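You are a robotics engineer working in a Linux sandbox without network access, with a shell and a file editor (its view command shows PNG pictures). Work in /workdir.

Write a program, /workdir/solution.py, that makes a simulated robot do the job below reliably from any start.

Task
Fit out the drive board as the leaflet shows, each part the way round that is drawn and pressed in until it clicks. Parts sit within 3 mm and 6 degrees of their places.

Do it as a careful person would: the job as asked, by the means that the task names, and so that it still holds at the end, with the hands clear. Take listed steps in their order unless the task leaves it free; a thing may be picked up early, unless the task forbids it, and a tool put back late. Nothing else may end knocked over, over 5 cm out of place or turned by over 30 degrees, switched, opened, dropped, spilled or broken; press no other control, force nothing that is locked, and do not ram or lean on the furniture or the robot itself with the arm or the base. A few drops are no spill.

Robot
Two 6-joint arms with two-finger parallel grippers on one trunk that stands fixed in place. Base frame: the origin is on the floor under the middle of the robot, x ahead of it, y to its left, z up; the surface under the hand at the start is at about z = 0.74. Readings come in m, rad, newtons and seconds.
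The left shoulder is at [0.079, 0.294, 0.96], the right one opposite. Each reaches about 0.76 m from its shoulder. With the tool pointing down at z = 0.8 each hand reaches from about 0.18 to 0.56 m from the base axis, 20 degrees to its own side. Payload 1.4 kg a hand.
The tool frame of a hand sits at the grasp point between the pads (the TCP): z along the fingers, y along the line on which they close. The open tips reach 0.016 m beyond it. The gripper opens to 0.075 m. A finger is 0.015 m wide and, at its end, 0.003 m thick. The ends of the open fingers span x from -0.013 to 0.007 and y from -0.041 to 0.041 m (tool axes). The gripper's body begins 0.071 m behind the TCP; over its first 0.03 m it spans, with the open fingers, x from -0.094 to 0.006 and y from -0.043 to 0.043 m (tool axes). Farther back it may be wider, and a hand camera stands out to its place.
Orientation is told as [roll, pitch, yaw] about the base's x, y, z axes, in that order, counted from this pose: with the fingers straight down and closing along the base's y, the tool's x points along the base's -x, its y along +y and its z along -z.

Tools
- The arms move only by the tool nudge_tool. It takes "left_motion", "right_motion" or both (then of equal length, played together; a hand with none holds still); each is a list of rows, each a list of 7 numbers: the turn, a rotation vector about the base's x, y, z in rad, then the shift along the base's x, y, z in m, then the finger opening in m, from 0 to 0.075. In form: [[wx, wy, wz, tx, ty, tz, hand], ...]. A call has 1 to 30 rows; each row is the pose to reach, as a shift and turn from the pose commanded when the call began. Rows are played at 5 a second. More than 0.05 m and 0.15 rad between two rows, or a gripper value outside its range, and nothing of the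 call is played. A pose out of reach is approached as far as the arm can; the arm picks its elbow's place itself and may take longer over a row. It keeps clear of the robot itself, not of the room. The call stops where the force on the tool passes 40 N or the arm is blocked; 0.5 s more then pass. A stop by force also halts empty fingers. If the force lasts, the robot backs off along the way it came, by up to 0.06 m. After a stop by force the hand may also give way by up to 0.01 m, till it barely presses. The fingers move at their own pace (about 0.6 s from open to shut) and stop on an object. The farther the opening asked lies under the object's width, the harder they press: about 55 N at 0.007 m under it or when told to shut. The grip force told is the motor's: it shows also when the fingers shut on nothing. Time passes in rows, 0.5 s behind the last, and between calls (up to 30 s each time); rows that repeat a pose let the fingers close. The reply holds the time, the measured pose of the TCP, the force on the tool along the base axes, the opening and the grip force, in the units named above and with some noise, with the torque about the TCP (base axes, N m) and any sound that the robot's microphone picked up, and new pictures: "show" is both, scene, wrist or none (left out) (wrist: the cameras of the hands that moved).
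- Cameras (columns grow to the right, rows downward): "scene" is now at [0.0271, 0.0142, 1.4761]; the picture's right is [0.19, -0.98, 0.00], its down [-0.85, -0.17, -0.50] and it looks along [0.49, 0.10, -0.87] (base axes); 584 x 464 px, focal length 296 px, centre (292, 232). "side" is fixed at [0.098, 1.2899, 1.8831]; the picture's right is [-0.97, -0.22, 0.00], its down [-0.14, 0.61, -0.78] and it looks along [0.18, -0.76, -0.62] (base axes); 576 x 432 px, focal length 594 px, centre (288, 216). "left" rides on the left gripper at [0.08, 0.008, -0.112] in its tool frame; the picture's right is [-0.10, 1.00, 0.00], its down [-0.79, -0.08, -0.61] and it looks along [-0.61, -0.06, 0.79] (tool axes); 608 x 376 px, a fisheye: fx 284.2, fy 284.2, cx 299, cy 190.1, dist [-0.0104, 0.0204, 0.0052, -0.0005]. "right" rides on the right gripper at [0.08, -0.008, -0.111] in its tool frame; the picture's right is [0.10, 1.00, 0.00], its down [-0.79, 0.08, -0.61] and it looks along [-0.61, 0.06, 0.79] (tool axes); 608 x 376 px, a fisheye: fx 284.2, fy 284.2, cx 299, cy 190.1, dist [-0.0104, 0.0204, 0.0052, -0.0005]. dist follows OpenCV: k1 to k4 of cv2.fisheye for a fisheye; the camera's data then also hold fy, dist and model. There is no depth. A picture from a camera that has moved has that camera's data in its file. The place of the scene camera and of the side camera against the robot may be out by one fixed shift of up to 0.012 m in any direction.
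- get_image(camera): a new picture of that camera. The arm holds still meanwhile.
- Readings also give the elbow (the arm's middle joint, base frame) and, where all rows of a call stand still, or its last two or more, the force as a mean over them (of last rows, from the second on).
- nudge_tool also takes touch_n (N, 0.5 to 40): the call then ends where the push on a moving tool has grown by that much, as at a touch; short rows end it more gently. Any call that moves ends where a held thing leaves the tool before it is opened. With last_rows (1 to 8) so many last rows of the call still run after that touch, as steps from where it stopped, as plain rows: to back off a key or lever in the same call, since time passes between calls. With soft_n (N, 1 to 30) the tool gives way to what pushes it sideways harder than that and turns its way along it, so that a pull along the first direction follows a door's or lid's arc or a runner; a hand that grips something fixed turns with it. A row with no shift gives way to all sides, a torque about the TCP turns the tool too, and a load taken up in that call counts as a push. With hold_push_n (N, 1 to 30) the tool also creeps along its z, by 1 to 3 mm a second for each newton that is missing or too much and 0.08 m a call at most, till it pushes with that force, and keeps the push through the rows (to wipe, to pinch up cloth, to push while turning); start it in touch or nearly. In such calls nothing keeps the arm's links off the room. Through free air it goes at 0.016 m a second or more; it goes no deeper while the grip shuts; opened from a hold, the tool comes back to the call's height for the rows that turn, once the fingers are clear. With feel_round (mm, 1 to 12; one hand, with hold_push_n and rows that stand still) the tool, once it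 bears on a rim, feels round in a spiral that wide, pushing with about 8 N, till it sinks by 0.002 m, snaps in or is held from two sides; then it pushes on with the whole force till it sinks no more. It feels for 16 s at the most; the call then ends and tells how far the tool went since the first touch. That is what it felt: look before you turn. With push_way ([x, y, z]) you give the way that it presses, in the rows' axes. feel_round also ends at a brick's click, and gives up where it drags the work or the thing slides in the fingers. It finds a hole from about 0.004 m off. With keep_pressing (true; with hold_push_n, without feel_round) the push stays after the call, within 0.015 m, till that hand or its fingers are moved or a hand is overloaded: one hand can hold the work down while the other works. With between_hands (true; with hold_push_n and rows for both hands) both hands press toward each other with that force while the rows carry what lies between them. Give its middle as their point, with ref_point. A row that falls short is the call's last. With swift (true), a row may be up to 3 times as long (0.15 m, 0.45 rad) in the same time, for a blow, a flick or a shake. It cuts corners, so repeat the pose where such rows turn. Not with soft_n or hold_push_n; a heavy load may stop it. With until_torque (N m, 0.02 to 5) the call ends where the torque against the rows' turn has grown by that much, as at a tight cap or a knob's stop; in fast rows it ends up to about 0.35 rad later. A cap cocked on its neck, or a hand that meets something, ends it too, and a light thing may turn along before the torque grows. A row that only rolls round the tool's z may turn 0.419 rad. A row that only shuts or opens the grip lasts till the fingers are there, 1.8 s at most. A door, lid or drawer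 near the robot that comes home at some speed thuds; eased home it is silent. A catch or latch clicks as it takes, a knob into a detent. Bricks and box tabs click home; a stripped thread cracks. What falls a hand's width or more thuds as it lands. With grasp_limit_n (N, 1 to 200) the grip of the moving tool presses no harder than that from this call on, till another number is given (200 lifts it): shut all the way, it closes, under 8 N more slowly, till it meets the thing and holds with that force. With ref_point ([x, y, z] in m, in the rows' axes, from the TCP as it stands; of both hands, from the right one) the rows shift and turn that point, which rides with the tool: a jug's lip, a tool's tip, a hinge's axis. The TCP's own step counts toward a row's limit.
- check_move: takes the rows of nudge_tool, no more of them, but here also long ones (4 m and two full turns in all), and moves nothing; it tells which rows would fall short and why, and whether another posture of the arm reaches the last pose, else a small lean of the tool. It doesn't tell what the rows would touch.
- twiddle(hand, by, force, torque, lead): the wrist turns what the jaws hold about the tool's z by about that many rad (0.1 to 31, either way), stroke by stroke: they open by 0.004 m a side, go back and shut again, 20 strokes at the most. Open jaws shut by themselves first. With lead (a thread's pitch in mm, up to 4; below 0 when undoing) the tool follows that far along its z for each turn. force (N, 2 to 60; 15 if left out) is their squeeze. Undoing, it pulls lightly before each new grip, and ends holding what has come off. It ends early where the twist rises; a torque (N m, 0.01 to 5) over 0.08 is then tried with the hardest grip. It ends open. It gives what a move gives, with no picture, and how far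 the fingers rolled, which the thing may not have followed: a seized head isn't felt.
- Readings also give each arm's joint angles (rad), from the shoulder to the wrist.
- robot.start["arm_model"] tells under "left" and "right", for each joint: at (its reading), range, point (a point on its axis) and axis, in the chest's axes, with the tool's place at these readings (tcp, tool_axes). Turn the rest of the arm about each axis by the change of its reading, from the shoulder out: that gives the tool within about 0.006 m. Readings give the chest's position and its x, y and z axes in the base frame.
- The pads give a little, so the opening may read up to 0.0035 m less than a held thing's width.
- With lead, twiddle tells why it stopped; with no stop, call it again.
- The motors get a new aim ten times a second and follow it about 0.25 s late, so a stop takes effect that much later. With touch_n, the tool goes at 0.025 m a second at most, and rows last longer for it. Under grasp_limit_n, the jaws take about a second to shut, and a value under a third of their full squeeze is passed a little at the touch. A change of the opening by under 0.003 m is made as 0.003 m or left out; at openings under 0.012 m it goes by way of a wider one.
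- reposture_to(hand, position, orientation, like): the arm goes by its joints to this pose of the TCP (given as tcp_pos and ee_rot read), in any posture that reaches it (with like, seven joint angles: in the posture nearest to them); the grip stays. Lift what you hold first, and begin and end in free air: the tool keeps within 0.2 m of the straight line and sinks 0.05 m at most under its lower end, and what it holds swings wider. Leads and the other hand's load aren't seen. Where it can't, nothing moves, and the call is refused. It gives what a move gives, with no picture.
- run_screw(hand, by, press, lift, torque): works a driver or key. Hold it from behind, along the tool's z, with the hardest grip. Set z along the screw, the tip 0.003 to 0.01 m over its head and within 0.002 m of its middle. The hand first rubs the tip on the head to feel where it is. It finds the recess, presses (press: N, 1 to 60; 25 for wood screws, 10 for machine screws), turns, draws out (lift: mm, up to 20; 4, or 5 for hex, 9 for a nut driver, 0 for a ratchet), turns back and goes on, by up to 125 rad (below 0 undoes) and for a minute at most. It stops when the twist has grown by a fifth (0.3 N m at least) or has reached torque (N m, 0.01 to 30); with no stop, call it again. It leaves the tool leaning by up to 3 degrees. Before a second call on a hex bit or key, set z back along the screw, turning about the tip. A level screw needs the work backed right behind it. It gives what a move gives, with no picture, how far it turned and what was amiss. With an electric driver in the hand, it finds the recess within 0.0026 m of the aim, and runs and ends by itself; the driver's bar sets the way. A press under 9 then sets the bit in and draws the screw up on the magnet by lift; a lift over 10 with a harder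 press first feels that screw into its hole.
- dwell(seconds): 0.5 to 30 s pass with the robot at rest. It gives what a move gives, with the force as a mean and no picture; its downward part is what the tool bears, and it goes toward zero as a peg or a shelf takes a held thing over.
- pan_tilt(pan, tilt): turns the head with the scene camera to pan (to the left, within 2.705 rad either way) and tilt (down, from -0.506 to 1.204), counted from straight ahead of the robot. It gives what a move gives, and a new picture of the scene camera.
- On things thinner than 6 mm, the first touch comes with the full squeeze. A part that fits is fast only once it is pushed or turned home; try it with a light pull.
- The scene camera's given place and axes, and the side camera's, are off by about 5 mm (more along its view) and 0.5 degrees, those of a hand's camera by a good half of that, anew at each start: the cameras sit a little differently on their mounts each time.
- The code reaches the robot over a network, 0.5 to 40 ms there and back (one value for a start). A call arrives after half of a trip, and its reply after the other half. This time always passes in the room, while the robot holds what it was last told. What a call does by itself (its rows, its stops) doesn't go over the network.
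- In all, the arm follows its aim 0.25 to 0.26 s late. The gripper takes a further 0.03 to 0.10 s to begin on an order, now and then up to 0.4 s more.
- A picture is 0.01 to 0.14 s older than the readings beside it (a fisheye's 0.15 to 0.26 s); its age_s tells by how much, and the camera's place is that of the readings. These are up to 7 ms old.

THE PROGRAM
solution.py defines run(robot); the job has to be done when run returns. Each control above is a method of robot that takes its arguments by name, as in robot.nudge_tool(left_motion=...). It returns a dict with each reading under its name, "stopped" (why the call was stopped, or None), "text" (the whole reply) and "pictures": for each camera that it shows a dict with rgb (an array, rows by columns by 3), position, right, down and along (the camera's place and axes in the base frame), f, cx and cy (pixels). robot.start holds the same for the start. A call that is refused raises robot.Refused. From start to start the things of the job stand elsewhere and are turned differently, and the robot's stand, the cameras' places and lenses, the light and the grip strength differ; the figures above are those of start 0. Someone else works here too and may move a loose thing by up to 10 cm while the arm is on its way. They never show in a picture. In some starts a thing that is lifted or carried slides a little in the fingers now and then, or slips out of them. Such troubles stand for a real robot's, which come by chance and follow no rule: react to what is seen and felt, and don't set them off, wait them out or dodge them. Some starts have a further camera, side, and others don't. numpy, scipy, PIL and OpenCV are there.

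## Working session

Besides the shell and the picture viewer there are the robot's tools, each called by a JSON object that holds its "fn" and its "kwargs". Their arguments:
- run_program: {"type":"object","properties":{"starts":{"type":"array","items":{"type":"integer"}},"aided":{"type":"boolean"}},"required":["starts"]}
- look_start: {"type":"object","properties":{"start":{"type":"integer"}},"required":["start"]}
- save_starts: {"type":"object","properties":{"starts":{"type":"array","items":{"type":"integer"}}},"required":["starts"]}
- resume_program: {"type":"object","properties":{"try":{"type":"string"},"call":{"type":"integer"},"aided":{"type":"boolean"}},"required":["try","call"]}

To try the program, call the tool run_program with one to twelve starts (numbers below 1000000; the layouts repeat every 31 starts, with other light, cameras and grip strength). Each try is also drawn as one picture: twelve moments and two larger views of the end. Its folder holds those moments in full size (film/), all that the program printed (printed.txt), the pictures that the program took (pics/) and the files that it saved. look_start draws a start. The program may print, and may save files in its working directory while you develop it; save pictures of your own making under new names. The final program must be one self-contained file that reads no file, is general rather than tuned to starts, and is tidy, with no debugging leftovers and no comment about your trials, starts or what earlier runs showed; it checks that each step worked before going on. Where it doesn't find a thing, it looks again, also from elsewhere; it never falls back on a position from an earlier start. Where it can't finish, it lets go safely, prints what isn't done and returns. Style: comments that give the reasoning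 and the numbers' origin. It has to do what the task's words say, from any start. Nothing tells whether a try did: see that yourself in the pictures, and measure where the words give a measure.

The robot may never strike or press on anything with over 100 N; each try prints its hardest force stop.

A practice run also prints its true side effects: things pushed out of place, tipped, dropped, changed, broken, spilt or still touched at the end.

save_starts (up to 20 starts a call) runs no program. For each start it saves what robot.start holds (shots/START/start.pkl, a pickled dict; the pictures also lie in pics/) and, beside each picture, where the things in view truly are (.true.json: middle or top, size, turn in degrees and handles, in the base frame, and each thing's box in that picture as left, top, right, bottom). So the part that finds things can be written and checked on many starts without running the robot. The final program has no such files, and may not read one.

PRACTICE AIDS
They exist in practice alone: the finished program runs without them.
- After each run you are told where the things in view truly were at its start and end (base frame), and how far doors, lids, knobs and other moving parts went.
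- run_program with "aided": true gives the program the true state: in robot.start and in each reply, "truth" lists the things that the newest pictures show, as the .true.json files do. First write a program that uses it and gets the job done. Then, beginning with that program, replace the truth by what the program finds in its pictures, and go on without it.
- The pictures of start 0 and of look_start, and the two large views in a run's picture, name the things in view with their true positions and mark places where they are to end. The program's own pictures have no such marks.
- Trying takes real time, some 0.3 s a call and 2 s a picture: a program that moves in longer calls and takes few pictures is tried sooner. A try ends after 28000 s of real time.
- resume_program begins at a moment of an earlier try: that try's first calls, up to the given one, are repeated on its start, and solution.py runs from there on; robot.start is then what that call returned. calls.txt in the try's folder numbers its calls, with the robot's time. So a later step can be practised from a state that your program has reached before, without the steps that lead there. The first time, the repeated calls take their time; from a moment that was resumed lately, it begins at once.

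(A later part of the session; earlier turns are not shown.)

```bash
cd /workdir && sed -n 1,280p src/f_plan.py
```

```text
# ---------------------------------------------------------------- room for the hand


def surface_points(solids, spacing):
    """Points about that far apart (mm) on the edges and faces of convex solids."""
    points = []
    for s in solids:
        for a, b, c in s.points[ConvexHull(s.points).simplices]:
            n = int(max(np.linalg.norm(b - a), np.linalg.norm(c - a)) / (0.3 * spacing * MM)) + 1
            u, v = np.array([(i, j) for i in range(n + 1) for j in range(n + 1 - i)]).T[..., None] / n
            points.append(a + u * (b - a) + v * (c - a))
    points = np.vstack([s.points for s in solids] + points)
    corners = sum(len(s.points) for s in solids)
    spread = np.unique(np.round(points / (spacing * MM)), axis=0, return_index=True)[1]
    return points[np.union1d(np.arange(corners), spread)]


# The hand's outline as the other hand's camera shows it from the side, and as the robot's description gives it.
TIP_RINGS = [(16, 3, 7, -7), (4.5, 5, 7, -13), (-14, 8.5, 7, -33.5)]
ROOT_RINGS = [(-14, 8.5, 7, -33.5), (-32.5, 16, 7, -53.5), (-39.5, 19, 7, -63.5)]
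CARRIAGE_RINGS = [(-40, 19, 7, -64), (-46, 23, 7, -94), (-62, 24, 7, -94)]
FINGERS = {side: Shape([s for rings in (TIP_RINGS, ROOT_RINGS, CARRIAGE_RINGS) for s in finger_solids(side, rings)], 100)
           for side in (1, -1)}
PALM = Shape([box((-94, 7), 86, (-101, -62), "finger"), box((-72, -16), 56, (-190, -101), "finger"),
              box((-16, 70), 10, (-130, -118), "finger"), box((67, 95), 40, (-126, -98), "finger")], 100)
TIP, ROOT = surface_points(FINGERS[1].solids[:2], 6), surface_points(FINGERS[1].solids[2:], 16)
BODY = surface_points(PALM.solids, 18)


def whole_hand(T, opening):
    return [(FINGERS[side], T @ pose(p=EY * side * opening / 2)) for side in (1, -1)] + [(PALM, T)]


@functools.lru_cache(64)
def hand_points(opening):
    """Points on the finger tips, and on the rest of the hand, in the tool's frame."""
    def pair(points):
        points = points + EY * opening / 2
        return np.vstack([points, points * [1, -1, 1]])
    return pair(TIP), np.vstack([pair(ROOT), BODY])


class Relief:
    """The height of everything on the bench, on a 1 mm grid. What is above it can be reached from straight above."""

    CORNER, SIZE = np.array([-0.1, -0.9]), (1200, 1800)

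    def __init__(self, scene, ground=BENCH):
        self.heights, self.grown = np.full(self.SIZE, BENCH, np.float32), {}
        solids = [carry(T, s.points) for shape, T in scene for s in shape.solids]
        for points in sorted(solids, key=lambda p: p[:, 2].max()):
            outline = cv2.convexHull(np.int32(np.round((points[:, 1::-1] - self.CORNER[::-1]) / MM)))
            cv2.fillConvexPoly(self.heights, outline, float(points[:, 2].max()))
        np.maximum(self.heights, ground, out=self.heights)

    def room(self, points, margin, bench=True):
        """How high the lowest of the points (last but one axis) is over anything within the margin (mm) beside it."""
        cell = max(margin // 6, 1)
        if margin not in self.grown:
            coarse = cv2.dilate(self.heights, np.ones((cell, cell)), anchor=(0, 0))[::cell, ::cell]
            disc = cv2.getStructuringElement(cv2.MORPH_ELLIPSE, (2 * (margin // cell) + 1,) * 2)
            self.grown[margin] = cv2.dilate(coarse, disc)
        i, j = (np.clip(((points[..., k] - self.CORNER[k]) / MM + 0.5).astype(int), 0, self.SIZE[k] - 1) for k in (0, 1))
        below = self.grown[margin][i // cell, j // cell]
        return (points[..., 2] - (below if bench else below * (below > BENCH + MM))).min(-1, initial=1)

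    def free_spots(self, region, count):
        """Places on the bare bench within a region (rows of its corners) that are farthest from anything else."""
        inside = np.zeros(self.SIZE, np.uint8)
        cv2.fillConvexPoly(inside, np.int32((region[:, 1::-1] - self.CORNER[::-1]) / MM), 1)
        room = cv2.distanceTransform(np.uint8(self.heights < BENCH + MM), cv2.DIST_L2, 5) * inside
        spots = []
        while len(spots) < count and room.max() > 30:
            i, j = np.unravel_index(room.argmax(), room.shape)
            spots.append(np.r_[self.CORNER + np.array([i, j]) * MM, BENCH])
            cv2.circle(room, (int(j), int(i)), 70, 0, -1)
        return spots


def arm_points(side, q):
    """Middles of balls, 50 mm in radius, that cover the arm from its upper half to the wrist's motors."""
    frames = link_frames(side, q)
    return np.vstack([carry(frames[1], np.outer((0.5, 0.75, 1), LINKS[2])), carry(frames[2], (0.05, 0, 0.05)),
                      carry(frames[2], np.outer((0.4, 0.6, 0.8, 1), LINKS[3])), carry(frames[4], [(0, 0, 0), (0.04, 0, 0)])])


# ---------------------------------------------------------------- ways to hold a part


def box_clearance(solid, places, points):
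    """For each place, how far some points about it stay from a box."""
    low, high = solid.points.min(0), solid.points.max(0)
    apart = np.abs(np.float32(places - (low + high) / 2).T[..., None] + np.float32(points).T[:, None])
    return (apart - np.float32(high - low)[:, None, None] / 2).max(0).min(1)


def finger_section(z):
    """A finger's thickness and the x of its back (mm) at a height z (mm) of the tool's frame."""
    rings = np.array(TIP_RINGS + ROOT_RINGS[1:] + CARRIAGE_RINGS)[::-1]
    return np.interp(z, rings[:, 0], rings[:, 1]), np.interp(z, rings[:, 0], rings[:, 3])


def hand_clearance(points, opening):
    """Roughly how far (m) the nearest of some points (last but one axis, in the tool's frame) is from the hand."""
    x, y, z = np.moveaxis(points / MM, -1, 0)
    thick, back = finger_section(z)
    out = np.abs(y) - opening / 2 / MM
    finger = np.maximum.reduce([x - 7, 0.75 * (back - x), -out, out - thick, z - 16])
    body = np.maximum.reduce([x - 7, -94 - x, np.abs(y) - 43, z + 62])
    camera = np.maximum.reduce([x - 95, -x, np.abs(y) - 25, z + 98])
    return np.minimum.reduce([finger, body, camera]).min(-1) * MM


class Holds:
    """The ways to hold one kind of part: tool poses in the part's frame, with the width and a cost for each.

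    The jaws close on two faces of a block, and the tool may lean any way about that axis. For each lean the pads are
    laid as far over the faces as the bench, in each resting pose, the socket, or room for a second hand allow.
    """

    def __init__(self, kind):
        depth = max(seat.depth for seat in SEATS if seat.kind is kind)
        floors = np.array([T[2] for T, _ in kind.rests])
        # The card's slot may be at the very edge of the reach, where each degree of lean counts.
        found, leans = [], np.arange(-180, 180, 3 if kind is CARD else 6) * DEG
        for (block, axis, plugging), sign, lean in itertools.product(kind.grips, (1, -1), leans):
            low, high = block.points.min(0), block.points.max(0)
            closing, face = np.eye(3)[axis], np.delete(np.eye(3), axis, 0)
            way = np.array([np.sin(lean), -np.cos(lean)]) @ face
            R = np.c_[np.cross(sign * closing, way), sign * closing, way]
            middle, width, size = (low + high) / 2, (high - low)[axis], face @ (high - low)

            def grid(reach, step):
                spans = [np.arange(-(r // step), r // step + 0.5) * step for r in reach]
                return middle + np.stack(np.meshgrid(*spans), -1).reshape(-1, 2) @ face

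            places, samples = grid(size / 2 + 8 * MM, 1.5 * MM) - 9 * MM * way, grid(size / 2 - 0.3 * MM, 2.3 * MM)
            x, _, z = np.moveaxis(np.float32(samples @ R / MM) - np.float32(places @ R / MM)[:, None], -1, 0)
            covered = (z < 16) & (z > -6) & (x < 7) & (x > np.minimum(-7 - 0.52 * (16 - z), 1.1 * z - 18))
            area = covered.sum(1) * 2.3 ** 2
            places, covered, area = places[area > 30], covered[area > 30], area[area > 30]
            pads = covered @ samples / covered.sum(1)[:, None]
            # A push goes straight through pads that lie over the block's middle; beside it, it would turn the part.
            cost = 60 / np.minimum(area, 200) + 0.04 * np.abs((pads - middle) @ face[0]) / MM + (plugging is None)
            tips, rest = (points @ R.T for points in hand_points(width + 2 * MM))
            for solid in kind.shape.solids:
                if np.abs(solid.points[:, axis] - middle[axis]).max() > width / 2 + 0.1 * MM:
                    cost += np.array([np.inf, 0.5, 0])[np.digitize(box_clearance(solid, places, tips), (1.5 * MM, 4 * MM))]
            room = np.minimum((tips @ floors[:, :3].T).min(0), (rest @ floors[:, :3].T).min(0) - 3 * MM)
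            room = places @ floors[:, :3].T + floors[:, 3] + room
            lowest = places[:, 2] + tips[:, 2].min()
            wishes = [[column] for column in room.T]
            if plugging is not None:
                wishes += [[column, lowest - depth - MM] for column in room.T] + [[lowest - depth - MM]]
                wishes += [[column, low[2] + 9 * MM - pads[:, 2]] for column in room.T] + [[lowest - high[2] + 15 * MM]]
            chosen = set()
            for wish, need in itertools.product(wishes, (1.5 * MM, 4.5 * MM)):
                fitting = np.where(np.min(wish, 0) > need, cost, np.inf)
                if len(fitting) and fitting.min() < np.inf:
                    chosen.add(fitting.argmin())
            # A leaning hand bends under the push and sees the socket at a flat angle.
            seating = np.inf if plugging is None or way[2] > -0.57 else plugging + 8 * (1 + way[2])
            found += [(pose(R, places[k]), width, cost[k], seating, room[k] > MM) for k in chosen]
        self.T, self.width, self.cost, self.seating, self.clears_bench = (np.array(column) for column in zip(*found))
        self.takers = np.flatnonzero((self.seating < 1.7) & (self.cost < 0.8))

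    def passing_costs(self, giver, width, need=2 * MM):
        """The cost of taking the part with each of the takers' holds, while another hand holds it like this.

        The robot doesn't let its hands come together if they point much the same way.
        """
        relative = inverse(giver) @ self.T[self.takers]
        clearance = np.where(relative[:, 2, 2] < np.cos(75 * DEG), np.inf, -1)
        for taken in np.unique(self.width[self.takers]):
            which = np.flatnonzero(self.width[self.takers] == taken)
            for own, other in ((width, taken + PASSING_PLAY), (width, taken), (width + PASSING_PLAY, taken)):
                for points in hand_points(other)[:1 + (other > taken)]:
                    which = which[clearance[which] > need]
                    clearance[which] = np.minimum(clearance[which], hand_clearance(carry_all(relative[which], points), own))
        return np.where(clearance > need, PASSING + 2 * np.exp(-np.abs(clearance) / (2.5 * MM)), np.inf)

    def passing(self):
        costs = np.full((len(self.T), len(self.takers)), np.inf)
        for k in np.flatnonzero(self.clears_bench.any(1) & (self.seating > 1.7) & (self.cost < 1)):
            costs[k] = self.passing_costs(self.T[k], self.width[k])
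        return costs


@functools.cache
def holds_of(kind):
    """All fuses have one shape."""
    return holds_of(BLUE) if kind in (GREEN, YELLOW) else Holds(kind)


# ---------------------------------------------------------------- choosing arm, hold and regrasps

HOVER = 0.04  # the hand comes straight down, and goes straight up, over this height
STANDOFF = pose(p=-0.07 * EZ)  # from here a hand comes up to the other one, and to here it draws back
PASSING_PLAY = 0.011  # by this much the jaws stand open while a part goes from hand to hand
# The cost of setting a part down once, and of passing it to the other hand, against 1 for a tight or stretched grasp.
REGRASP, PASSING = 2.5, 1.8


def pose_costs(arm, relief, tools, widths):
    """The cost of each tool pose: 0 at ease, more near a joint's stop or other things, infinite where it can't be."""
    ease = np.minimum(arm.ease(tools), arm.ease(pose(p=0.6 * HOVER * EZ) @ tools))
    cost = np.where(ease > 0.02, 1.5 * np.exp(-np.maximum(ease, 0) / 0.1), np.inf)
    widths = np.broadcast_to(widths, len(tools))
    for width in np.unique(widths):
        for play, tip_margin, margin, height, price in ((7, 2, 6, 3.5 * MM, np.inf), (14, 4, 14, 8 * MM, 0.7)):
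            which = np.flatnonzero((widths == width) & (cost < np.inf))
            tips, rest = (carry_all(tools[which], points) for points in hand_points(width + play * MM))
            cost[which[(relief.room(tips, tip_margin) < MM) | (relief.room(rest, margin) < height)]] += price
    return cost


class Pick:
    """A way to take a part: the hold's number, the tool's pose in the part's frame and the width that the jaws span."""

    def __init__(self, cost, arm, number, hold, span):
        self.cost, self.arm, self.number, self.hold, self.span = cost, arm, number, hold, span


class Plan:
    """The cheapest ways to bring a part to its seat: straight, through the other hand, or by way of the bench.

    A part that lies on its side is taken from above and passed to the other hand, which takes it by its head.
    Costs are tables by arm and hold.
    """

    def __init__(self, arms, seat, board, relief, spots, dislike):
        self.arms, self.seat, self.kind, self.relief, self.holds = arms, seat, seat.kind, relief, holds_of(seat.kind)
        self.goals = [board @ seat.T, board @ seat.T @ HALF_TURN][:1 + seat.kind.either_way]
        self.spots, self.dislike, self.cost = spots, dislike, self.holds.cost + dislike
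        seating = [self.seat_costs(arm, self.holds.T, self.holds.width).min(0) for arm in arms]
        self.seated = np.array(seating) + self.holds.seating + self.cost

    def seat_costs(self, arm, holds, widths):
        """The cost of each hold (columns) at each goal (rows).

        The finger tips have to stay above the socket's rim, and the arm needs reach to spare in case the part slips.
        """
        on_rim = carry_all(holds, TIP * [1, 0, 1])[..., 2].min(1) < self.seat.depth + MM
        costs = [pose_costs(arm, self.relief, goal @ holds, widths) + np.maximum(-4 * arm.ease(goal @ holds, 0.6), 0)
                 for goal in self.goals]
        return np.where(on_rim, np.inf, costs)

    def passed(self):
        return (self.holds.passing + self.seated[::-1, None, self.holds.takers]).min(2, initial=np.inf) + self.cost

    def staging(self):
        """Resting poses on free spots, the cost of going on from each, and that of going there with each hold."""
        stages, costs = [np.zeros((0, 4, 4))], [np.zeros((0, *self.cost.shape))]
        for number, (rest, tip) in enumerate(self.kind.rests):
            usable = np.flatnonzero(self.holds.clears_bench[:, number])
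            if tip < 20 * DEG or not len(usable) or not self.spots:
                continue
            rest = shifted(rest, -carry(rest, self.kind.middle) * [1, 1, 0])
            lying = np.array([pose(turn(EZ * a), spot) @ rest for spot in self.spots for a in np.arange(0, 360, 30) * DEG])
            tools = (lying[:, None] @ self.holds.T[usable]).reshape(-1, 4, 4)
            widths = np.tile(self.holds.width[usable], len(lying))
            cost = np.full((len(lying), *self.cost.shape), np.inf)
            for k, arm in enumerate(self.arms):
                cost[:, k, usable] = pose_costs(arm, self.relief, tools, widths).reshape(len(lying), -1) + 0.1 / tip
            stages.append(lying)
            costs.append(cost)
        costs, staged = np.concatenate(costs), np.inf
        for _ in range(3):
            onward = (costs + np.minimum(np.minimum(self.seated, self.passed), staged)).min((1, 2), initial=30) + REGRASP
            staged = (costs + onward[:, None, None]).min(0, initial=np.inf) + self.cost
        return np.concatenate(stages), onward, staged

    def pick(self, T, aside):
        """The best way to take the part at pose T; with aside, only to put it down again."""
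        holds = self.holds
        here = np.array([pose_costs(arm, self.relief, T @ holds.T, holds.width) for arm in self.arms])
        total = here + (np.inf if aside else self.seated)
```

```bash
cd /workdir && sed -n 281,530p src/f_plan.py
```

```text
        if here.min() < np.inf and not aside and total.min() > PASSING + 1:
            total = np.minimum(total, here + self.passed)
        if here.min() < np.inf and total.min() > REGRASP + self.seated.min() + 1.5:
            total = np.minimum(total, here + self.staging[2])
        k, number = np.unravel_index(total.argmin(), total.shape)
        best = Pick(total.min(), self.arms[k], number, holds.T[number], holds.width[number])
        if best.cost > REGRASP + self.seated.min() + 5 and self.kind is not CARD:
            return min([best] + [self.askew(T, a * DEG) for a in (12, -12, 24, -24, 36, -36)], key=lambda pick: pick.cost)
        return best

    def askew(self, T, angle):
        """Where the hand can't get square to a part, it takes it askew, which is good enough to move it on the bench."""
        tools = turned(T, EZ * angle, carry(T, self.kind.middle)) @ self.holds.T
        points = carry(T, surface_points(self.kind.shape.solids, 5))
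        lowest = carry_all(tools, TIP * [1, 0, 1])[..., 2].min(1)
        across = np.abs(np.einsum("hpa,ha->hp", points - tools[:, None, :3, 3], tools[:, :3, 1]))
        spans = np.ceil(np.where(points[:, 2] > lowest[:, None] - MM, across, 0).max(1) / (1.5 * MM)) * 3 * MM
        total = np.array([pose_costs(arm, self.relief, tools, spans) for arm in self.arms]) + self.staging[2]
        total[:, (spans > WIDEST - 0.01) | (np.abs(tools[:, 2, 1]) > 0.2)] = np.inf
        k, number = np.unravel_index(total.argmin(), total.shape)
        return Pick(total.min() + 1.5 + 4 * abs(angle), self.arms[k], number, inverse(T) @ tools[number], spans[number])

    def seat_pose(self, arm):
        """The cost of plugging in the part as the arm truly holds it, and the part's pose when it is home."""
        costs = self.seat_costs(arm, arm.hold[None], arm.width)[:, 0] + self.holds.seating[arm.meant]
        return costs.min() + self.dislike[self.arms.index(arm), arm.meant], self.goals[costs.argmin()]

    def takers(self, arm):
        """Holds with which the other hand could take the part and plug it in, each with its cost, the best first."""
        costs = self.holds.passing_costs(arm.hold, arm.width) + self.seated[self.arms.index(arm.other), self.holds.takers]
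        return [(costs[k], self.holds.takers[k]) for k in np.argsort(costs)[:8] if costs[k] < np.inf]

    def stage_pose(self, arm):
        """The cost of going on by way of the bench, and where to set the part down."""
        stages, onward, _ = self.staging
        # If the part sits so that the fingers would touch down first, it is let go from a little higher.
        for drop in (0, 0.003, 0.007):
            costs = pose_costs(arm, self.relief, pose(p=EZ * (drop + MM)) @ stages @ arm.hold, arm.width) + onward
            if costs.min(initial=np.inf) < 30:
                return costs.min() + drop / 0.005, shifted(stages[costs.argmin()], EZ * drop)
        # With no resting pose for this hold, it is let go just over the bench from an upright hand and topples.
        points = np.vstack([carry(inverse(arm.hold), self.kind.shape.corners), *hand_points(arm.width)])
        axes = attitudes(range(-90, 91, 30), (0,))
        tools = poses(axes[:, None], np.reshape(self.spots, (-1, 3)) + EZ * (points[:, 2].max() + 2.5 * MM))
        costs = pose_costs(arm, self.relief, tools, arm.width) + 3 * REGRASP
        return (costs.min(), tools[costs.argmin()] @ inverse(arm.hold)) if len(costs) else (np.inf, None)


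def meeting_pose(giver, hold, relief):
    """Where to hold a part so that the other hand can take it with that hold: low, at ease, the arms well apart."""
    turns = Rotation.random(4000, random_state=0).as_matrix()
    turns = turns[((turns @ giver.hold[:3, 2])[:, 2] < 0) & ((turns @ hold[:3, 2])[:, 2] < 0)]
    places = np.array(list(itertools.product((0.3, 0.36, 0.42), (-0.07, 0, 0.07), BENCH + np.array([0.11, 0.15, 0.2]))))
    meetings = poses(turns[:, None], places - (turns @ giver.load.kind.middle)[:, None])
    hands = [(giver, giver.hold), (giver.other, hold)]
    cost = 6 * meetings[:, 2, 3] + 3 * meetings[:, 0, 3]
    for arm, H in hands:
        ease = np.minimum(arm.ease(meetings @ H), arm.ease(meetings @ H @ STANDOFF))
        cost += np.where(ease > 0.1, 3 * np.exp(-np.maximum(ease, 0) / 0.25), np.inf) + arm.side * (meetings @ H)[:, 1, 2]
    hand = np.vstack(hand_points(0.045))
    for k in np.argsort(cost)[:300]:
        T = meetings[k]
        if cost[k] < np.inf and all(is_free(relief, arm, P, hand) for arm, H in hands for P in (T @ H, T @ H @ STANDOFF)):
            if cdist(*(arm_points(arm.side, joints_for(arm.side, T @ H)) for arm, H in hands)).min() > 0.195:
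                return T
    return None


# ---------------------------------------------------------------- sliding a part that no grasp can reach

# Shut fingers reach 0.06 m farther than a grasp, since they may lean far over with the camera rolled to the side.
STROKING = attitudes(range(-50, 51, 10), (20, 30, 34, 38, 44, 48, 50, 52, 54, 57, 60, 64),
                     (0, 20, -20, 45, -45, 60, -60, 75, -75, 90, -90, 105, -105))
GRASPING = attitudes((-20, 0, 20), range(0, 46, 9))
STROKE_CELL, RUN_UP = 0.008, 6  # the step of a stroke (m), and how many steps before a part a push may begin
# The force (N) with which the tips bear down: on the top of a part that they draw along, and beside one that they push,
# where it only keeps them as low as they can get.
DRAWING, PUSHING = 5, 1
# Only the rubber pads grip a top. Where the fingers lean far over, they touch with their smooth backs or edges.
ON_PADS = -STROKING[:, 2, 2] - np.abs(STROKING[:, 2, 0]) - 0.25 * np.abs(STROKING[:, 2, 1]) > 0.12
SHUT_TIPS = np.vstack([surface_points(FINGERS[side].solids[:2], 5) for side in (1, -1)])
SHUT_REST = np.vstack([surface_points(FINGERS[side].solids[2:], 9) for side in (1, -1)] + [BODY])


class Pusher:
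    """What a part is slid with: the shut finger tips, or another part that stands out of the jaws.

    It has points that may touch, the corners among them, and the rest, all in the tool's frame.
    """

    def __init__(self, arm, load=None):
        self.arm, self.is_bare = arm, load is None
        if self.is_bare:
            self.corners = np.array([(x, y, 16) for x in (7, -7) for y in (3, -3)]) * MM
            self.tips, self.rest = SHUT_TIPS, SHUT_REST
        else:
            shape, to_tool = load.kind.shape, inverse(arm.hold)
            self.corners, self.tips = carry(to_tool, shape.corners), carry(to_tool, surface_points(shape.solids, 5))
            self.rest = np.vstack(hand_points(arm.width))

    def lowest(self, axes):
        """For each attitude, the point that touches down first."""
        heights = axes[:, 2] @ self.corners.T
        weight = np.exp((heights.min(1, keepdims=True) - heights) / (0.3 * MM))
        return weight @ self.corners / weight.sum(1, keepdims=True)

    def at(self, axes, points):
        """Tool poses that put the lowest point on each of the points, in each attitude."""
        return poses(axes[:, None], points - np.einsum("nab,nb->na", axes, self.lowest(axes))[:, None])

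    def costs(self, relief, axes, points):
        """The cost of being on each point (columns) in each attitude (rows).

        At a price the elbow may be nearly straight, and the fingers may graze an edge.
        """
        tools = self.at(axes, points)
        ease = self.arm.ease(tools, 1.3 * LEAST_BEND)
        cost, which = np.full(len(tools), np.inf), np.flatnonzero(ease > 0)
        tips, rest = (carry_all(tools[which], points) for points in (self.tips, self.rest))
        bare, ample = (np.minimum(relief.room(tips, m, bench=False), relief.room(rest, 2 * m) - m * MM) for m in (0, 3))
        tightness = np.exp(-np.clip(bare, -2 * MM, 1) / (3 * MM)) + 2 * np.exp(-np.maximum(ample, 0) / (4 * MM))
        cost[which] = np.where(bare > -1.5 * MM, 2 * np.exp(-ease[which] / 0.15) + tightness, np.inf)
        return cost.reshape(len(axes), -1)


def ways_out(arms, thing, relief, earlier, opening):
    """On a grid about a part: the cost of sliding it from each cell to where it can be grasped, and each cell's toll."""
    centre, top = carry(thing.T, thing.kind.weight_centre), carry(thing.T, thing.kind.shape.corners)[:, 2].max()
    steps = np.arange(-30, 31) * STROKE_CELL
    cells = np.stack(np.broadcast_arrays(centre[0] + steps[:, None], centre[1] + steps[None], BENCH + MM), -1)
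    # The part may rub along the board where it has to, but the way leads through the open where there is room.
    rubbing, narrow = (relief.room(cells[..., None, :], margin) < 0 for margin in (16, 26))
    rubbing[29:32, 29:32] = False
    open_cells = np.nonzero(~rubbing & (cells[..., 0] > 0.25))
    distance, toll = np.full((2, *rubbing.shape), np.inf)
    for arm in arms:
        axes, at = outward(arm.side, centre) @ GRASPING, cells[open_cells] + EZ * max(1.5 * MM, top - BENCH - 0.019)
        tools = Pusher(arm).at(axes, at)
        tools[:, :2, 3] += 3 * MM * tools[:, :2, 2]
        # A place is the better the more ways a hand can get at the part there.
        ways = (pose_costs(arm, relief, tools, opening).reshape(len(axes), -1) < 1.4).sum(0)
        distance[open_cells] = np.minimum(distance[open_cells], np.where(ways, 4 * np.exp(-ways / 3), np.inf))
        # From 0.7 m out, the fingers have ever fewer ways to get behind it.
        far = np.maximum(np.linalg.norm((at - shoulder(arm.side))[:, :2], axis=1) - 0.7, 0) / 0.02
        toll[open_cells] = np.minimum(toll[open_cells], 1 + narrow[open_cells] + far)
    # Where it lies, and where the earlier strokes began, no grasp was found, whatever this rough test says.
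    for place in [centre] + [stroke.origin for stroke in earlier]:
        distance[np.linalg.norm((cells - place)[..., :2], axis=-1) < 0.025] = np.inf
    for _ in range(90):
        distance = np.minimum(distance, toll + minimum_filter(distance, footprint=[[0, 1, 0], [1, 1, 1], [0, 1, 0]]))
        distance = np.minimum(distance, 1.41 * toll + minimum_filter(distance, 3))
    return distance, toll


class Stroke:
    """A pusher's straight way in one attitude, the force (N) it bears down with, and the part's place and shift."""

    def __init__(self, cost, pusher=None, axes=None, way=None, force=0, origin=None, shift=None):
        self.cost, self.pusher, self.axes, self.way, self.force = cost, pusher, axes, way, force
        self.origin, self.shift = origin, shift


def contacts(pusher, thing, relief, own, earlier):
    """Where a pusher could move a part, the best first: the point, the force, some attitudes and a price for each.

    It pushes from the side, as low as can be and a little past the middle, or the pads draw the part along by its top.
    """
    centre, top = carry(thing.T, thing.kind.weight_centre), own.heights.max()
    level, towards = thing.T[:3, np.argsort(np.abs(thing.T[2, :3]))[:2]], outward(pusher.arm.side, centre)
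    found = [(2 * z / (top - BENCH), np.r_[centre[:2], BENCH + z] + past * towards[:, 0], PUSHING)
             for z in (0.001, 0.005, 0.0105, 0.017) for past in (0.003, 0.009) if BENCH + z < top - 0.003]
    for offset in np.array(list(itertools.product((0, -7, 7, -10.5, 10.5), repeat=2))) * MM:
        point = np.r_[(centre + level @ offset)[:2], top]
        steps = 2.5 * MM * np.vstack([np.eye(2), -np.eye(2)])
        if pusher.is_bare and all(own.room(point[None] + level @ step, 0) < 2 * MM for step in steps):
            # The leaning tips give way by about 2 mm toward the shoulder.
            price = 3 + np.linalg.norm(offset) / 0.005 + (top - BENCH) / 0.005
            found.append((price, point + 2 * MM * towards[:, 0], DRAWING))
    rated, axes = [], towards @ STROKING
    for price, point, force in found:
        # What has left the part lying here before costs more, and after three times it is given up.
        failed = [stroke for stroke in earlier if np.linalg.norm(stroke.origin - thing.middle) < 0.012
                  and (stroke.force, stroke.pusher.is_bare) == (force, pusher.is_bare)]
        prices = price + np.where((ON_PADS | (force == PUSHING)) & (len(failed) < 3), 0, np.inf)
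        for stroke in failed:
            prices += 1 + 3 * (stroke.pusher.arm is pusher.arm) * are_alike(axes, stroke.axes, 25)
        costs = prices + 2 * pusher.costs(relief, axes, point[None])[:, 0]
        order = np.argsort(costs)[:min(40, np.isfinite(costs).sum())]
        rated.append((costs.min(), point, force, axes[order], prices[order]))
    return [contact for cost, *contact in sorted(rated, key=lambda contact: contact[0]) if cost < np.inf]


def first_touch(part, stacks, heading):
    """Where each of some stacks of points, moving along a heading, first meets the points of a part."""
    def cell(points):
        sideways = points @ np.cross(EZ, heading)
        return tuple(np.clip(np.round(value / (2 * MM)).astype(int) + 20, 0, 40) for value in (sideways, points[..., 2]))

    front = np.ones((41, 41))
    np.minimum.at(front, cell(part), part @ heading)
    ways = front[cell(stacks)] - stacks @ heading
    weight = np.exp((ways.min(1, keepdims=True) - ways) / MM)
    return np.einsum("np,npa->na", weight, stacks) / weight.sum(1, keepdims=True)


def plan_stroke(pushers, thing, relief, earlier):
    """The best stroke for bringing a part toward a place where a hand can grasp it."""
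    centre, own = carry(thing.T, thing.kind.weight_centre), Relief([(thing.kind.shape, thing.T)])
    surface, height = carry(thing.T, surface_points(thing.kind.shape.solids, 1.5)), own.heights.max() - BENCH
    # A part turns as it slides, so the jaws should have room for it any way round. In a lane its width has to do.
    for opening in (2 * thing.kind.radius, np.ptp(thing.kind.grips[0][0].points[:, 0])):
        distance, toll = ways_out([pushers[0].arm, pushers[0].arm.other], thing, relief, earlier, round(opening, 3))
        if distance[30, 30] < np.inf:
            break
    best = Stroke(np.inf)
    for pusher in pushers:
        options = contacts(pusher, thing, relief, own, earlier)
        for heading in [turn(EZ * angle * DEG)[:, 0] for angle in range(0, 360, 15)]:
            index = tuple(np.round(30 + np.arange(18)[:, None] * heading[:2]).astype(int).T)
            left = distance[index] + 0.4 * np.cumsum(toll[index])
            # Drawn by its top, a part tips over unless its leading edge is about as far ahead as it is tall.
            draws = [o for o in options if o[1] == DRAWING and ((surface - o[0]) @ heading).max() > 0.8 * height]
            for point, force, axes, prices in [o for o in options if o[1] == PUSHING] + draws[:3]:
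                # A pushed part turns off the tips after some 60 mm. A drawn one stays behind every other time.
                pushes = force == PUSHING
                most, likely = (8, left) if pushes else (5 if height > 0.017 else 17, (left + left[0]) / 2)
                ends = [end for end in range(3, most + 1) if likely[end] < min(left[0], best.cost - prices.min())]
                if not ends:
                    continue
                way = point + STROKE_CELL * np.arange(-RUN_UP * pushes, ends[-1] + 1)[:, None] * heading
                costs, firsts = pusher.costs(relief, axes, way), np.zeros(len(axes), int)
                if pushes:
                    # The tips come down at the last place before the part that is clear of it.
                    tips = carry_all(pusher.at(axes, way[:RUN_UP]), pusher.tips)
                    clear = own.room(tips, 4, bench=False).reshape(len(axes), -1) > 2 * MM
                    firsts = np.where(clear, np.arange(RUN_UP), 0).max(1)
                    costs[~clear.any(1)] = np.inf
                    # The part veers away from the side on which it is touched, which had better be the far one.
                    touch = first_touch(surface - centre, tips[::RUN_UP] - centre, heading)
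                    aside = (touch - 3 * MM * EX) @ np.cross(EZ, heading)
                    prices = prices + np.abs(aside) / (3 * MM) + 2 * (centre[2] + touch[:, 2] - point[2]) / height
                for k, end in itertools.product(range(len(axes)), ends):
                    span = slice(firsts[k], firsts[k] + end + 1 + pushes)
                    cost = costs[k, span].max() + costs[k, span].mean() + likely[end] + prices[k]
                    if cost < best.cost:
                        best = Stroke(cost, pusher, axes[k], way[span], force, thing.middle, end * STROKE_CELL * heading)
    return best
```

```bash
cd /workdir && cat src/g_bench.py
```

```text
# ---------------------------------------------------------------- what is where

# The robot's own mounting slab and the feet of its arms, in the base frame.
ROBOT = Shape([box((-70, 175), 930, (740, 880), "grey", edges=False)]
              + [box((0, 125), about(y, 120), (880, 1050), "grey", edges=False) for y in (-300, 300)])
# The work area about the board, in its frame. Beside it stand the tools of other jobs, up to 0.1 m tall.
AREA = np.array([(-0.26, -0.44), (0.25, 0.4)])
NEIGHBOURS = Shape([box((-140, 400), ys, (-28, 72), "grey", edges=False) for ys in ((-800, -455), (425, 800))])
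MAT = Shape([box((-240, 150), (-440, 280), (-29, -28), "mat", edges=False)])
NEXT_TABLE = Shape([box((-255, 400), (303, 800), (-29, -28), "white", edges=False)])
LEAFLET_SLOPE = np.tan(60 * DEG)
# What there is to find, the big things first, since they explain much of the pictures.
WANTED = {TRAY: 1, HOLDER: 1, STAND: 1, CARD: 1, RED: 3, PURPLE: 3, BLUE: 1, GREEN: 1, YELLOW: 1, JUMPER: 1, RELAY: 2}
# Agreement with the pictures from which a thing is still there, is believed when new, and is sought no further.
PRESENT, CONVINCING, CERTAIN = 0.13, 0.3, 0.62
# Turns that leave a part's outline nearly as it is. Only a driver's stripe and a relay's label and blades tell them apart.
LOOKALIKES = {RED: HALF_TURN, PURPLE: HALF_TURN, RELAY: QUARTER_TURN}
ANY_WAY = Rotation.random(700, random_state=1).as_matrix()  # no way of lying is much over 20 degrees from one of these


class Thing:
    def __init__(self, kind, T):
        self.kind, self.T, self.seat = kind, T, None
        self.sure = True  # False once a picture has shown that it isn't here any more
        self.facing = 0  # the evidence so far that it is this way round

    @property
    def middle(self):
        return carry(self.T, self.kind.middle)

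    def check_way_round(self, views, others):
        """Weigh the colours for this pose against those for its lookalike. Tells if that has turned it round."""
        if self.kind not in LOOKALIKES:
            return False
        shape, other = self.kind.shape, self.T @ LOOKALIKES[self.kind]
        for view in views:
            patch = Patch(view, self.middle, self.kind.radius, MM, others, size=40)
            self.facing += patch.preference(shape, self.T, other)
            self.facing += 0.25 * (patch.best(shape, self.T)[1] - patch.best(shape, other)[1])
        if self.facing >= 0:
            return False
        self.T, self.facing = other, -self.facing
        return True


def settled(kind, T):
    """The nearest pose in which a part lies still on the bench."""
    rest = max(kind.rests, key=lambda pair: pair[0][2, :3] @ T[2, :3])[0]
    R = Rotation.align_vectors([EZ], [T[:3, :3] @ rest[2, :3]])[0].as_matrix() @ T[:3, :3]
    return pose(R, np.r_[(carry(T, kind.middle) - R @ kind.middle)[:2], BENCH + rest[2, 3]])


def bench_grid(xs, ys):
    return np.stack(np.broadcast_arrays(xs[:, None], ys[None], BENCH), -1)


class Bench:
    """The robot's knowledge of the work place. All poses are in one frame, which is tied to the board once found."""

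    def __init__(self):
        self.board, self.things, self.ground = None, [], Relief([(ROBOT, np.eye(4))])
        self.views = []  # the pictures that were taken since a thing was last moved

    def loose(self):
        return [t for t in self.things if t.kind.grips and not t.seat]

    def lacks(self, kind):
        return WANTED[kind] - sum(t.kind is kind for t in self.things)

    def is_filled(self, seat):
        return any(t.seat is seat for t in self.things)

    def take(self, thing):
        self.things.remove(thing)
        self.views = []

    def unseat(self, point):
        """The seated part nearest to a point has come out, and has to be found again."""
        for thing in sorted((t for t in self.things if t.seat), key=lambda t: np.linalg.norm(t.middle - point))[:1]:
            thing.seat, thing.sure, self.views = None, False, []

    def scene(self, *without):
        things = [(t.kind.shape, t.T) for t in self.things if t not in without]
        return [(BOARD, self.board), (NEXT_TABLE, self.board)] + things

    def relief(self, *without, seated=()):
        if self.board is None:
            return self.ground
        plugged = [(seat.kind.shape, self.board @ seat.T) for seat in seated]
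        return Relief(self.scene(*without) + plugged, self.ground.heights)

    def find_board(self, view):
        """The board's place to about 0.02 m, from the head's camera. Most of the bench ahead is mat."""
        ahead = bench_grid(np.arange(0.3, 0.65, 0.01), np.arange(-0.4, 0.3, 0.01)).reshape(-1, 3)
        view.rgb = view.raw * np.float32(PALETTE[MAT_FACE] / usual_colour(view.sample(view.project(ahead), view.raw)))
        T = pose(p=(0.5, 0, BENCH + BOARD_HEIGHT))
        for reach, turns in ((0.25, [0]), (0.04, range(-9, 10, 3))):
            patch = Patch(view, T[:3, 3], 0.17, reach, size=45)
            mean, _, T = max((patch.slide(BOARD, twisted(T, np.r_[EZ * a * DEG, 0, 0, 0])) for a in turns),
                             key=lambda match: match[1])
        self.board = T
        return mean

    def find_leaflets(self, view):
        """The leaflets are big white sheets on ramps behind the board. The head's camera shows where their feet are."""
        step = 4 * MM
        xs, ys = self.board[0, 3] + np.arange(0.13, 0.45, step), self.board[1, 3] + np.arange(-0.6, 0.268, step)
        colours = view.sample(view.project(bench_grid(xs, ys)))
        lightness, redness, _ = np.moveaxis(tone(colours) - tone(PALETTE[MAT_FACE]), -1, 0)
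        _, labels, stats, _ = cv2.connectedComponentsWithStats(np.uint8((redness > 0.08) & (lightness > -0.1)))
        sheets = (labels > 0) & (stats[labels, cv2.CC_STAT_AREA] * step ** 2 > 0.008)
        feet = median_filter(np.where(sheets.any(0), xs[sheets.argmax(0)], xs[-1]), 23, mode="nearest") - 6 * MM
        x, y = (corner + np.arange(size) * MM for corner, size in zip(Relief.CORNER, Relief.SIZE))
        ramps = np.clip((x[:, None] - np.interp(y, ys, feet, right=xs[-1])) * LEAFLET_SLOPE, 0, 0.3)
        self.ground = Relief([(ROBOT, np.eye(4)), (NEIGHBOURS, self.board)], np.float32(BENCH + ramps))

    def balance(self, view):
        """Scale the picture's colours so that the mat, and the board where it fills the view, look as usual."""
        height, width = view.raw.shape[:2]
        uv = np.stack(np.meshgrid(np.arange(5, width, 9), np.arange(5, height, 9)), -1).reshape(-1, 2)
        uv = uv[view.shows(uv, 25)]
        faces = faces_of(cast(view.with_hand(self.scene() + [(MAT, self.board)]), view.T[:3, 3], view.rays(uv)))
        colours = view.raw[uv[:, 1], uv[:, 0]]
        on_mat, on_board, on_fingers = faces == MAT_FACE, faces == PCB_FACE, faces // 2 == MATERIALS.index("finger")
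        if on_mat.sum() > 40:
            gain = PALETTE[MAT_FACE] / usual_colour(colours[on_mat])
            if blows_out(gain):
                # The mat then only gives a limit. The dark fingers give the colour cast well, and the level to about 15 %.
                rough = view.gain if view.reliable_gain else FINGER_GREY / usual_colour(colours[on_fingers])
                gain = rough * min(1, (gain / rough).min())
        elif on_board.sum() > 40:
            gain = view.gain * PALETTE[PCB_FACE, 1] / np.median(colours[on_board, 1] * view.gain[1])
        else:
            gain = view.gain
        if view.reliable_gain:
            # From picture to picture only the exposure changes, and by less than a third.
            gain = view.gain * np.clip(np.mean(gain / view.gain), 0.75, 1.33)
        view.rgb = view.raw * np.float32(gain)
        view.palette = Palette(255 * gain) if blows_out(gain) else USUAL_PALETTE
        return gain

    def aim_at_board(self, view):
        """Turn a camera whose direction is some degrees off till the board is where the picture shows it."""
        for reach in (0.07, 0.015):
            patch = Patch(view, self.board[:3, 3], 0.17, reach, size=50)
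            sight = unit(self.board[:3, 3] - view.T[:3, 3])
            rolls = [turn(sight * a * reach / 0.07 * DEG) for a in range(-8, 9, 2)]
            found = [(patch.best(BOARD, pose(R @ self.board[:3, :3], self.board[:3, 3])), R) for R in rolls]
            (_, _, pixel), roll = max(found, key=lambda pair: pair[0][1])
            view.T = pose(roll.T @ turn(np.cross(view.rays(pixel)[0], sight)) @ view.T[:3, :3], view.T[:3, 3])

    def locate_camera(self, arm, view, reaches):
        """Fit the board in a hand's picture. That gives the camera's true pose, which the arm learns from.

        Tells False only if much of the board should be in the picture, and yet it doesn't fit.
        """
        tool = view.T @ inverse(arm.mount)
        lever = np.eye(6)
        lever[3:, :3] = np.cross(self.board[:3, 3] - tool[:3, 3], np.eye(3))
        doubt, things = 4 * arm.errors.doubt(view.reading), self.scene()[2:]
        fit = fit_edges([view], BOARD, self.board, np.linalg.inv(lever @ doubt @ lever.T), things, reaches)
        if fit.share < 0.3 and fit.count > 100:
            # Now and then the hand is a centimetre off, and the fit has caught on the wrong edges.
            doubt += np.linalg.inv(stiffness(1, 4))
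            wide = fit_edges([view], BOARD, self.board, np.linalg.inv(lever @ doubt @ lever.T), things, (20, 10, 5, 2))
            fit = wide if wide.share > fit.share + 0.08 else fit
        view.placed = fit.share > 0.2 and fit.share * fit.count > 40
        if view.placed:
            view.T = self.board @ inverse(fit.T) @ view.T
            covariance = np.linalg.inv(lever.T @ fit.information @ lever + stiffness(30, 100))
            arm.errors.learn(view.reading, view.T @ inverse(arm.mount), covariance)
            arm.local = twist_between(arm.errors.true(view.reading), view.T @ inverse(arm.mount))
        return view.placed or fit.count < 200

    def spots(self, view, kind):
        """Points on the bench or the board where a picture shows a kind's colour unexplained, with their strength."""
        height, width = view.raw.shape[:2]
        uv = np.stack(np.meshgrid(np.arange(0, width, 2), np.arange(0, height, 2)), -1)
        rays, tones = view.rays(uv), tone(view.rgb[::2, ::2])
        hits = cast(view.with_hand(self.scene()), view.T[:3, 3], rays)
        depth = np.minimum(hits[0], (BENCH - view.T[2, 3]) / np.minimum(rays[:, 2], -1e-3))
        points = view.T[:3, 3] + rays * (depth + 0.008 / np.minimum(rays[:, 2], -0.3))[:, None]
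        on_board = carry(inverse(self.board), points)[:, :2]
        usable = ((on_board > AREA[0]) & (on_board < AREA[1])).all(1) & (hits[1] < len(self.scene()))
        usable = view.shows(uv) & (usable & (self.ground.room(points[:, None], 1) > 0)).reshape(uv.shape[:2])
        face = 2 * MATERIALS.index(kind.colour)
        own = np.maximum(view.palette.likeness(tones, face), view.palette.likeness(tones, face + 1))
        other = view.palette.ordinariness(tones, faces_of(hits).reshape(uv.shape[:2]))
        blur = 0.007 * view.f[0] / 2 / max(1.2 * (view.T[2, 3] - BENCH), 0.15)
        strength = cv2.GaussianBlur(np.float32(usable * own / (own + 3 * other + 0.2)), (0, 0), blur)
        peaks = (strength == cv2.dilate(strength, np.ones((7, 7)))) & (strength > 0.08) & usable
        return [(strength.flat[k], points[k]) for k in np.flatnonzero(peaks)]

    def best_views(self, kind, point):
        """Up to three near pictures in which little hides a point."""
        radius, worth = 0.6 * min(kind.radius, 0.04), []
        ring = point + radius * np.array([(0, 0, 0.3), (1, 0, 0), (-1, 0, 0), (0, 1, 0), (0, -1, 0)])
        for view in self.views:
            to = ring - view.T[:3, 3]
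            depth = cast(view.with_hand(self.scene()), view.T[:3, 3], unit(to))[0]
            seen = view.shows(view.project(ring), 5) & (depth > np.linalg.norm(to, axis=1) - radius)
            worth.append(seen.mean() ** 3 / np.linalg.norm(to[0]))
        return [self.views[k] for k in np.argsort(worth)[::-1][:3] if worth[k] > 0.3 * max(worth)]

    def slots(self, kind):
        """Poses in which a part may stand upright in something."""
        if kind is CARD:
            in_stand = [t.T @ way @ IN_STAND for t in self.things if t.kind is STAND for way in (np.eye(4), HALF_TURN)]
            return in_stand + [self.board @ SEATS[0].T]
        return [self.board @ seat.T for seat in SEATS if seat.kind is kind]

    def is_slotted(self, kind, T):
        return T[2, 2] > 0.97 and any(gap(T, slot)[0] < 0.014 for slot in self.slots(kind))

    def best_fit(self, kind, views, guesses, prior):
        """Fit each guess and choose the best. Outside a slot, a pose that cuts into something counts less."""
        others, relief, found = self.scene(), self.relief(), []
        core = kind.middle + 0.88 * (outline_of(kind) - kind.middle)
        for T in guesses:
            T = fit_part(views, kind, T, prior, others, (6, 3)).T
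            sunk = 0 if self.is_slotted(kind, T) else max(-relief.room(carry(T, core), 0) - MM, 0)
            found.append((agreement(views, kind, T, others) - min(sunk / 0.015, 0.4), T))
        return max(found, key=lambda pair: pair[0])

    def examine(self, kind, point, views):
        """How well the pictures agree with a thing lying near a point, or standing in a slot there, and its pose."""
        guesses = [T for T in self.slots(kind) if np.linalg.norm((T[:3, 3] - point)[:2]) < kind.radius]
        for view in views[:2]:
            found = []
            for rest, _ in kind.distinct_rests:
                middle, reach = carry(rest, kind.middle), max(0.02, 0.9 * kind.radius)
                patch = Patch(view, np.r_[point[:2], BENCH + middle[2]], kind.radius, reach, self.scene())
                # Steps of heading that move the thing's ends by about 6 mm.
                for heading in np.linspace(0, 2 * np.pi, 4 * int(kind.radius / 0.004), endpoint=False):
                    T = pose(turn(EZ * heading), np.r_[point[:2], BENCH]) @ shifted(rest, -middle * [1, 1, 0])
                    found.append(patch.slide(kind.shape, T)[1:])
            guesses += [T for _, T in sorted(found, key=lambda guess: -guess[0])[:4]]
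        return self.best_fit(kind, views, guesses, stiffness((0.5, 0.5, 8), (4, 4, 0.7)))

    def examine_freely(self, kind, point, views, lying):
        """The same for a part that leans on something or has fallen on the board. Two pictures give its height."""
        patches = [Patch(view, point, kind.radius, 0.02, self.scene(), size=14) for view in views[:2]]
        guesses = []
        for R in ANY_WAY:
            T = pose(R, point - R @ kind.middle)
            normal, pull, total = 0.02 * np.eye(3), 0.02 * point, 0
            for patch in patches:
                _, score, pixel = patch.best(kind.shape, T)
                ray = patch.view.rays(pixel)[0]
                across = np.eye(3) - np.outer(ray, ray)
                normal, pull, total = normal + across, pull + across @ patch.view.T[:3, 3], total + score
            T = shifted(T, np.linalg.solve(normal, pull) - point)
            guesses.append((total, shifted(T, EZ * max(BENCH - carry(T, kind.shape.corners)[:, 2].min(), 0))))
        guesses = [T for _, T in sorted(guesses, key=lambda guess: -guess[0])[:10]] + [lying, shifted(lying, 3 * MM * EZ)]
        prior = stiffness(8, 3)
        return self.best_fit(kind, views, [fit_part(views, kind, T, prior, self.scene(), (6,)).T for T in guesses], prior)

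    def search(self, kind, hints):
        """The poses at which the pictures show things of a kind that are not known yet, the clearest first."""
        count, found, tried = self.lacks(kind), [], []
        known = [t.middle for t in self.things if t.kind.colour == kind.colour]
        spots = sorted(((*spot, view) for view in self.views for spot in self.spots(view, kind)), key=lambda spot: -spot[0])

        def is_new(point, others, apart=0.8 * kind.radius):
            return all(np.linalg.norm((point - other)[:2]) > apart for other in others)

        def distinct():
            found.sort(key=lambda match: -match[0])
            middles = [carry(match[1], kind.middle) for match in found]
            return [match for k, match in enumerate(found) if is_new(middles[k], known + middles[:k])]

        for strength, point, source in [(1, hint, view) for hint in hints for view in self.views[-1:]] + spots:
            certain = [carry(T, kind.middle) for score, T, *_ in distinct() if score > CERTAIN]
            if len(tried) < count + 4 and is_new(point, known + certain) and is_new(point, tried, 0.018):
                tried.append(point)
                if views := self.best_views(kind, point + 0.005 * EZ):
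                    found.append((*self.examine(kind, point, views), point, views))
                    # If it was moved between the pictures, they disagree. One of them will do if it is very clear.
                    is_fresh = source is self.views[-1] and source.shows(source.project(point))
                    if strength > 0.3 and found[-1][0] < CONVINCING and views != [source] and is_fresh:
                        score, T = self.examine(kind, point, [source])
                        found += [(score, T, point, [source])] * int(score > CERTAIN)
        relief = self.relief()
        for score, T, point, views in sorted(found, key=lambda match: -match[0])[:count + 2] if kind.grips else ():
            # A part that touches something may lean on it. That is tried unless there are enough clearer matches.
            clearer = [s > (CONVINCING if self.is_slotted(kind, P) else max(CERTAIN, score)) for s, P, *_ in distinct()]
            if sum(clearer) < count and relief.room(carry(T, outline_of(kind)) * [1, 1, 0] + EZ * (BENCH + MM), 3) < 0:
                # More freedom lets a wrong pose fit better too, so a part is only taken to lean if that is clearly better.
                score, T = self.examine_freely(kind, carry(T, kind.middle) if score > CONVINCING else point, views, T)
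                found.append((score - 0.06, T, point, views))
        return [(score, T, views) for score, T, _, views in distinct()]

    def review(self):
        """Find again what has moved, and find what is lacking."""
        doubted = [t for t in self.things if not t.sure]
        if any(t.kind is CARD and not t.seat and t.T[2, 2] > 0.95 for t in doubted):
            doubted += [t for t in self.things if t.kind is STAND]
        self.things = [t for t in self.things if t not in doubted]
        for kind in filter(self.lacks, WANTED):
            before = [t for t in doubted if t.kind is kind]
            hints = [t.middle for t in before] + [t.middle for t in self.things if (kind, t.kind) == (CARD, STAND)]
            for score, T, views in self.search(kind, hints)[:self.lacks(kind)]:
                if score > CONVINCING:
                    thing = Thing(kind, T)
                    thing.seat = next((t.seat for t in before if np.linalg.norm(t.middle - thing.middle) < 3 * MM), None)
                    thing.check_way_round(views, self.scene())
                    self.things.append(thing)


@functools.cache
def outline_of(kind):
    return surface_points(kind.shape.solids, 5)


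def fit_part(views, kind, T, prior, others, reaches):
    """fit_edges with the prior taken about the part's middle and not about its origin."""
    lever = np.eye(6)
    lever[3:, :3] = np.cross(T[:3, :3] @ kind.middle, np.eye(3))
    return fit_edges(views, kind.shape, T, lever.T @ prior @ lever, others, reaches)


def agreement(views, kind, T, others):
    """How well a pose explains the pictures, by its colours and by its edges."""
    colours, edges = [], []
    for view in views:
        colours.append(Patch(view, carry(T, kind.middle), kind.radius, MM, others).best(kind.shape, T)[0])
        found = Edges(view, kind.shape, T, others, 2)
        edges.append(found.match(T, 1.0)[1][found.sharp])
    return 0.2 * np.mean(colours) + np.hstack(edges).sum() / max(len(np.hstack(edges)), 20)


# Slips of a part in the jaws, in the tool's frame: turns about the pads' middle, and shifts, mostly out of the jaws.
SLIPS = np.array([shifted(turned(np.eye(4), EY * a * DEG, 8 * MM * EZ), np.array([x, 0, z]) * MM)
                  for a in range(-30, 31, 10) for x in (-5, 0, 5) for z in (-4, 0, 4, 8)])
```

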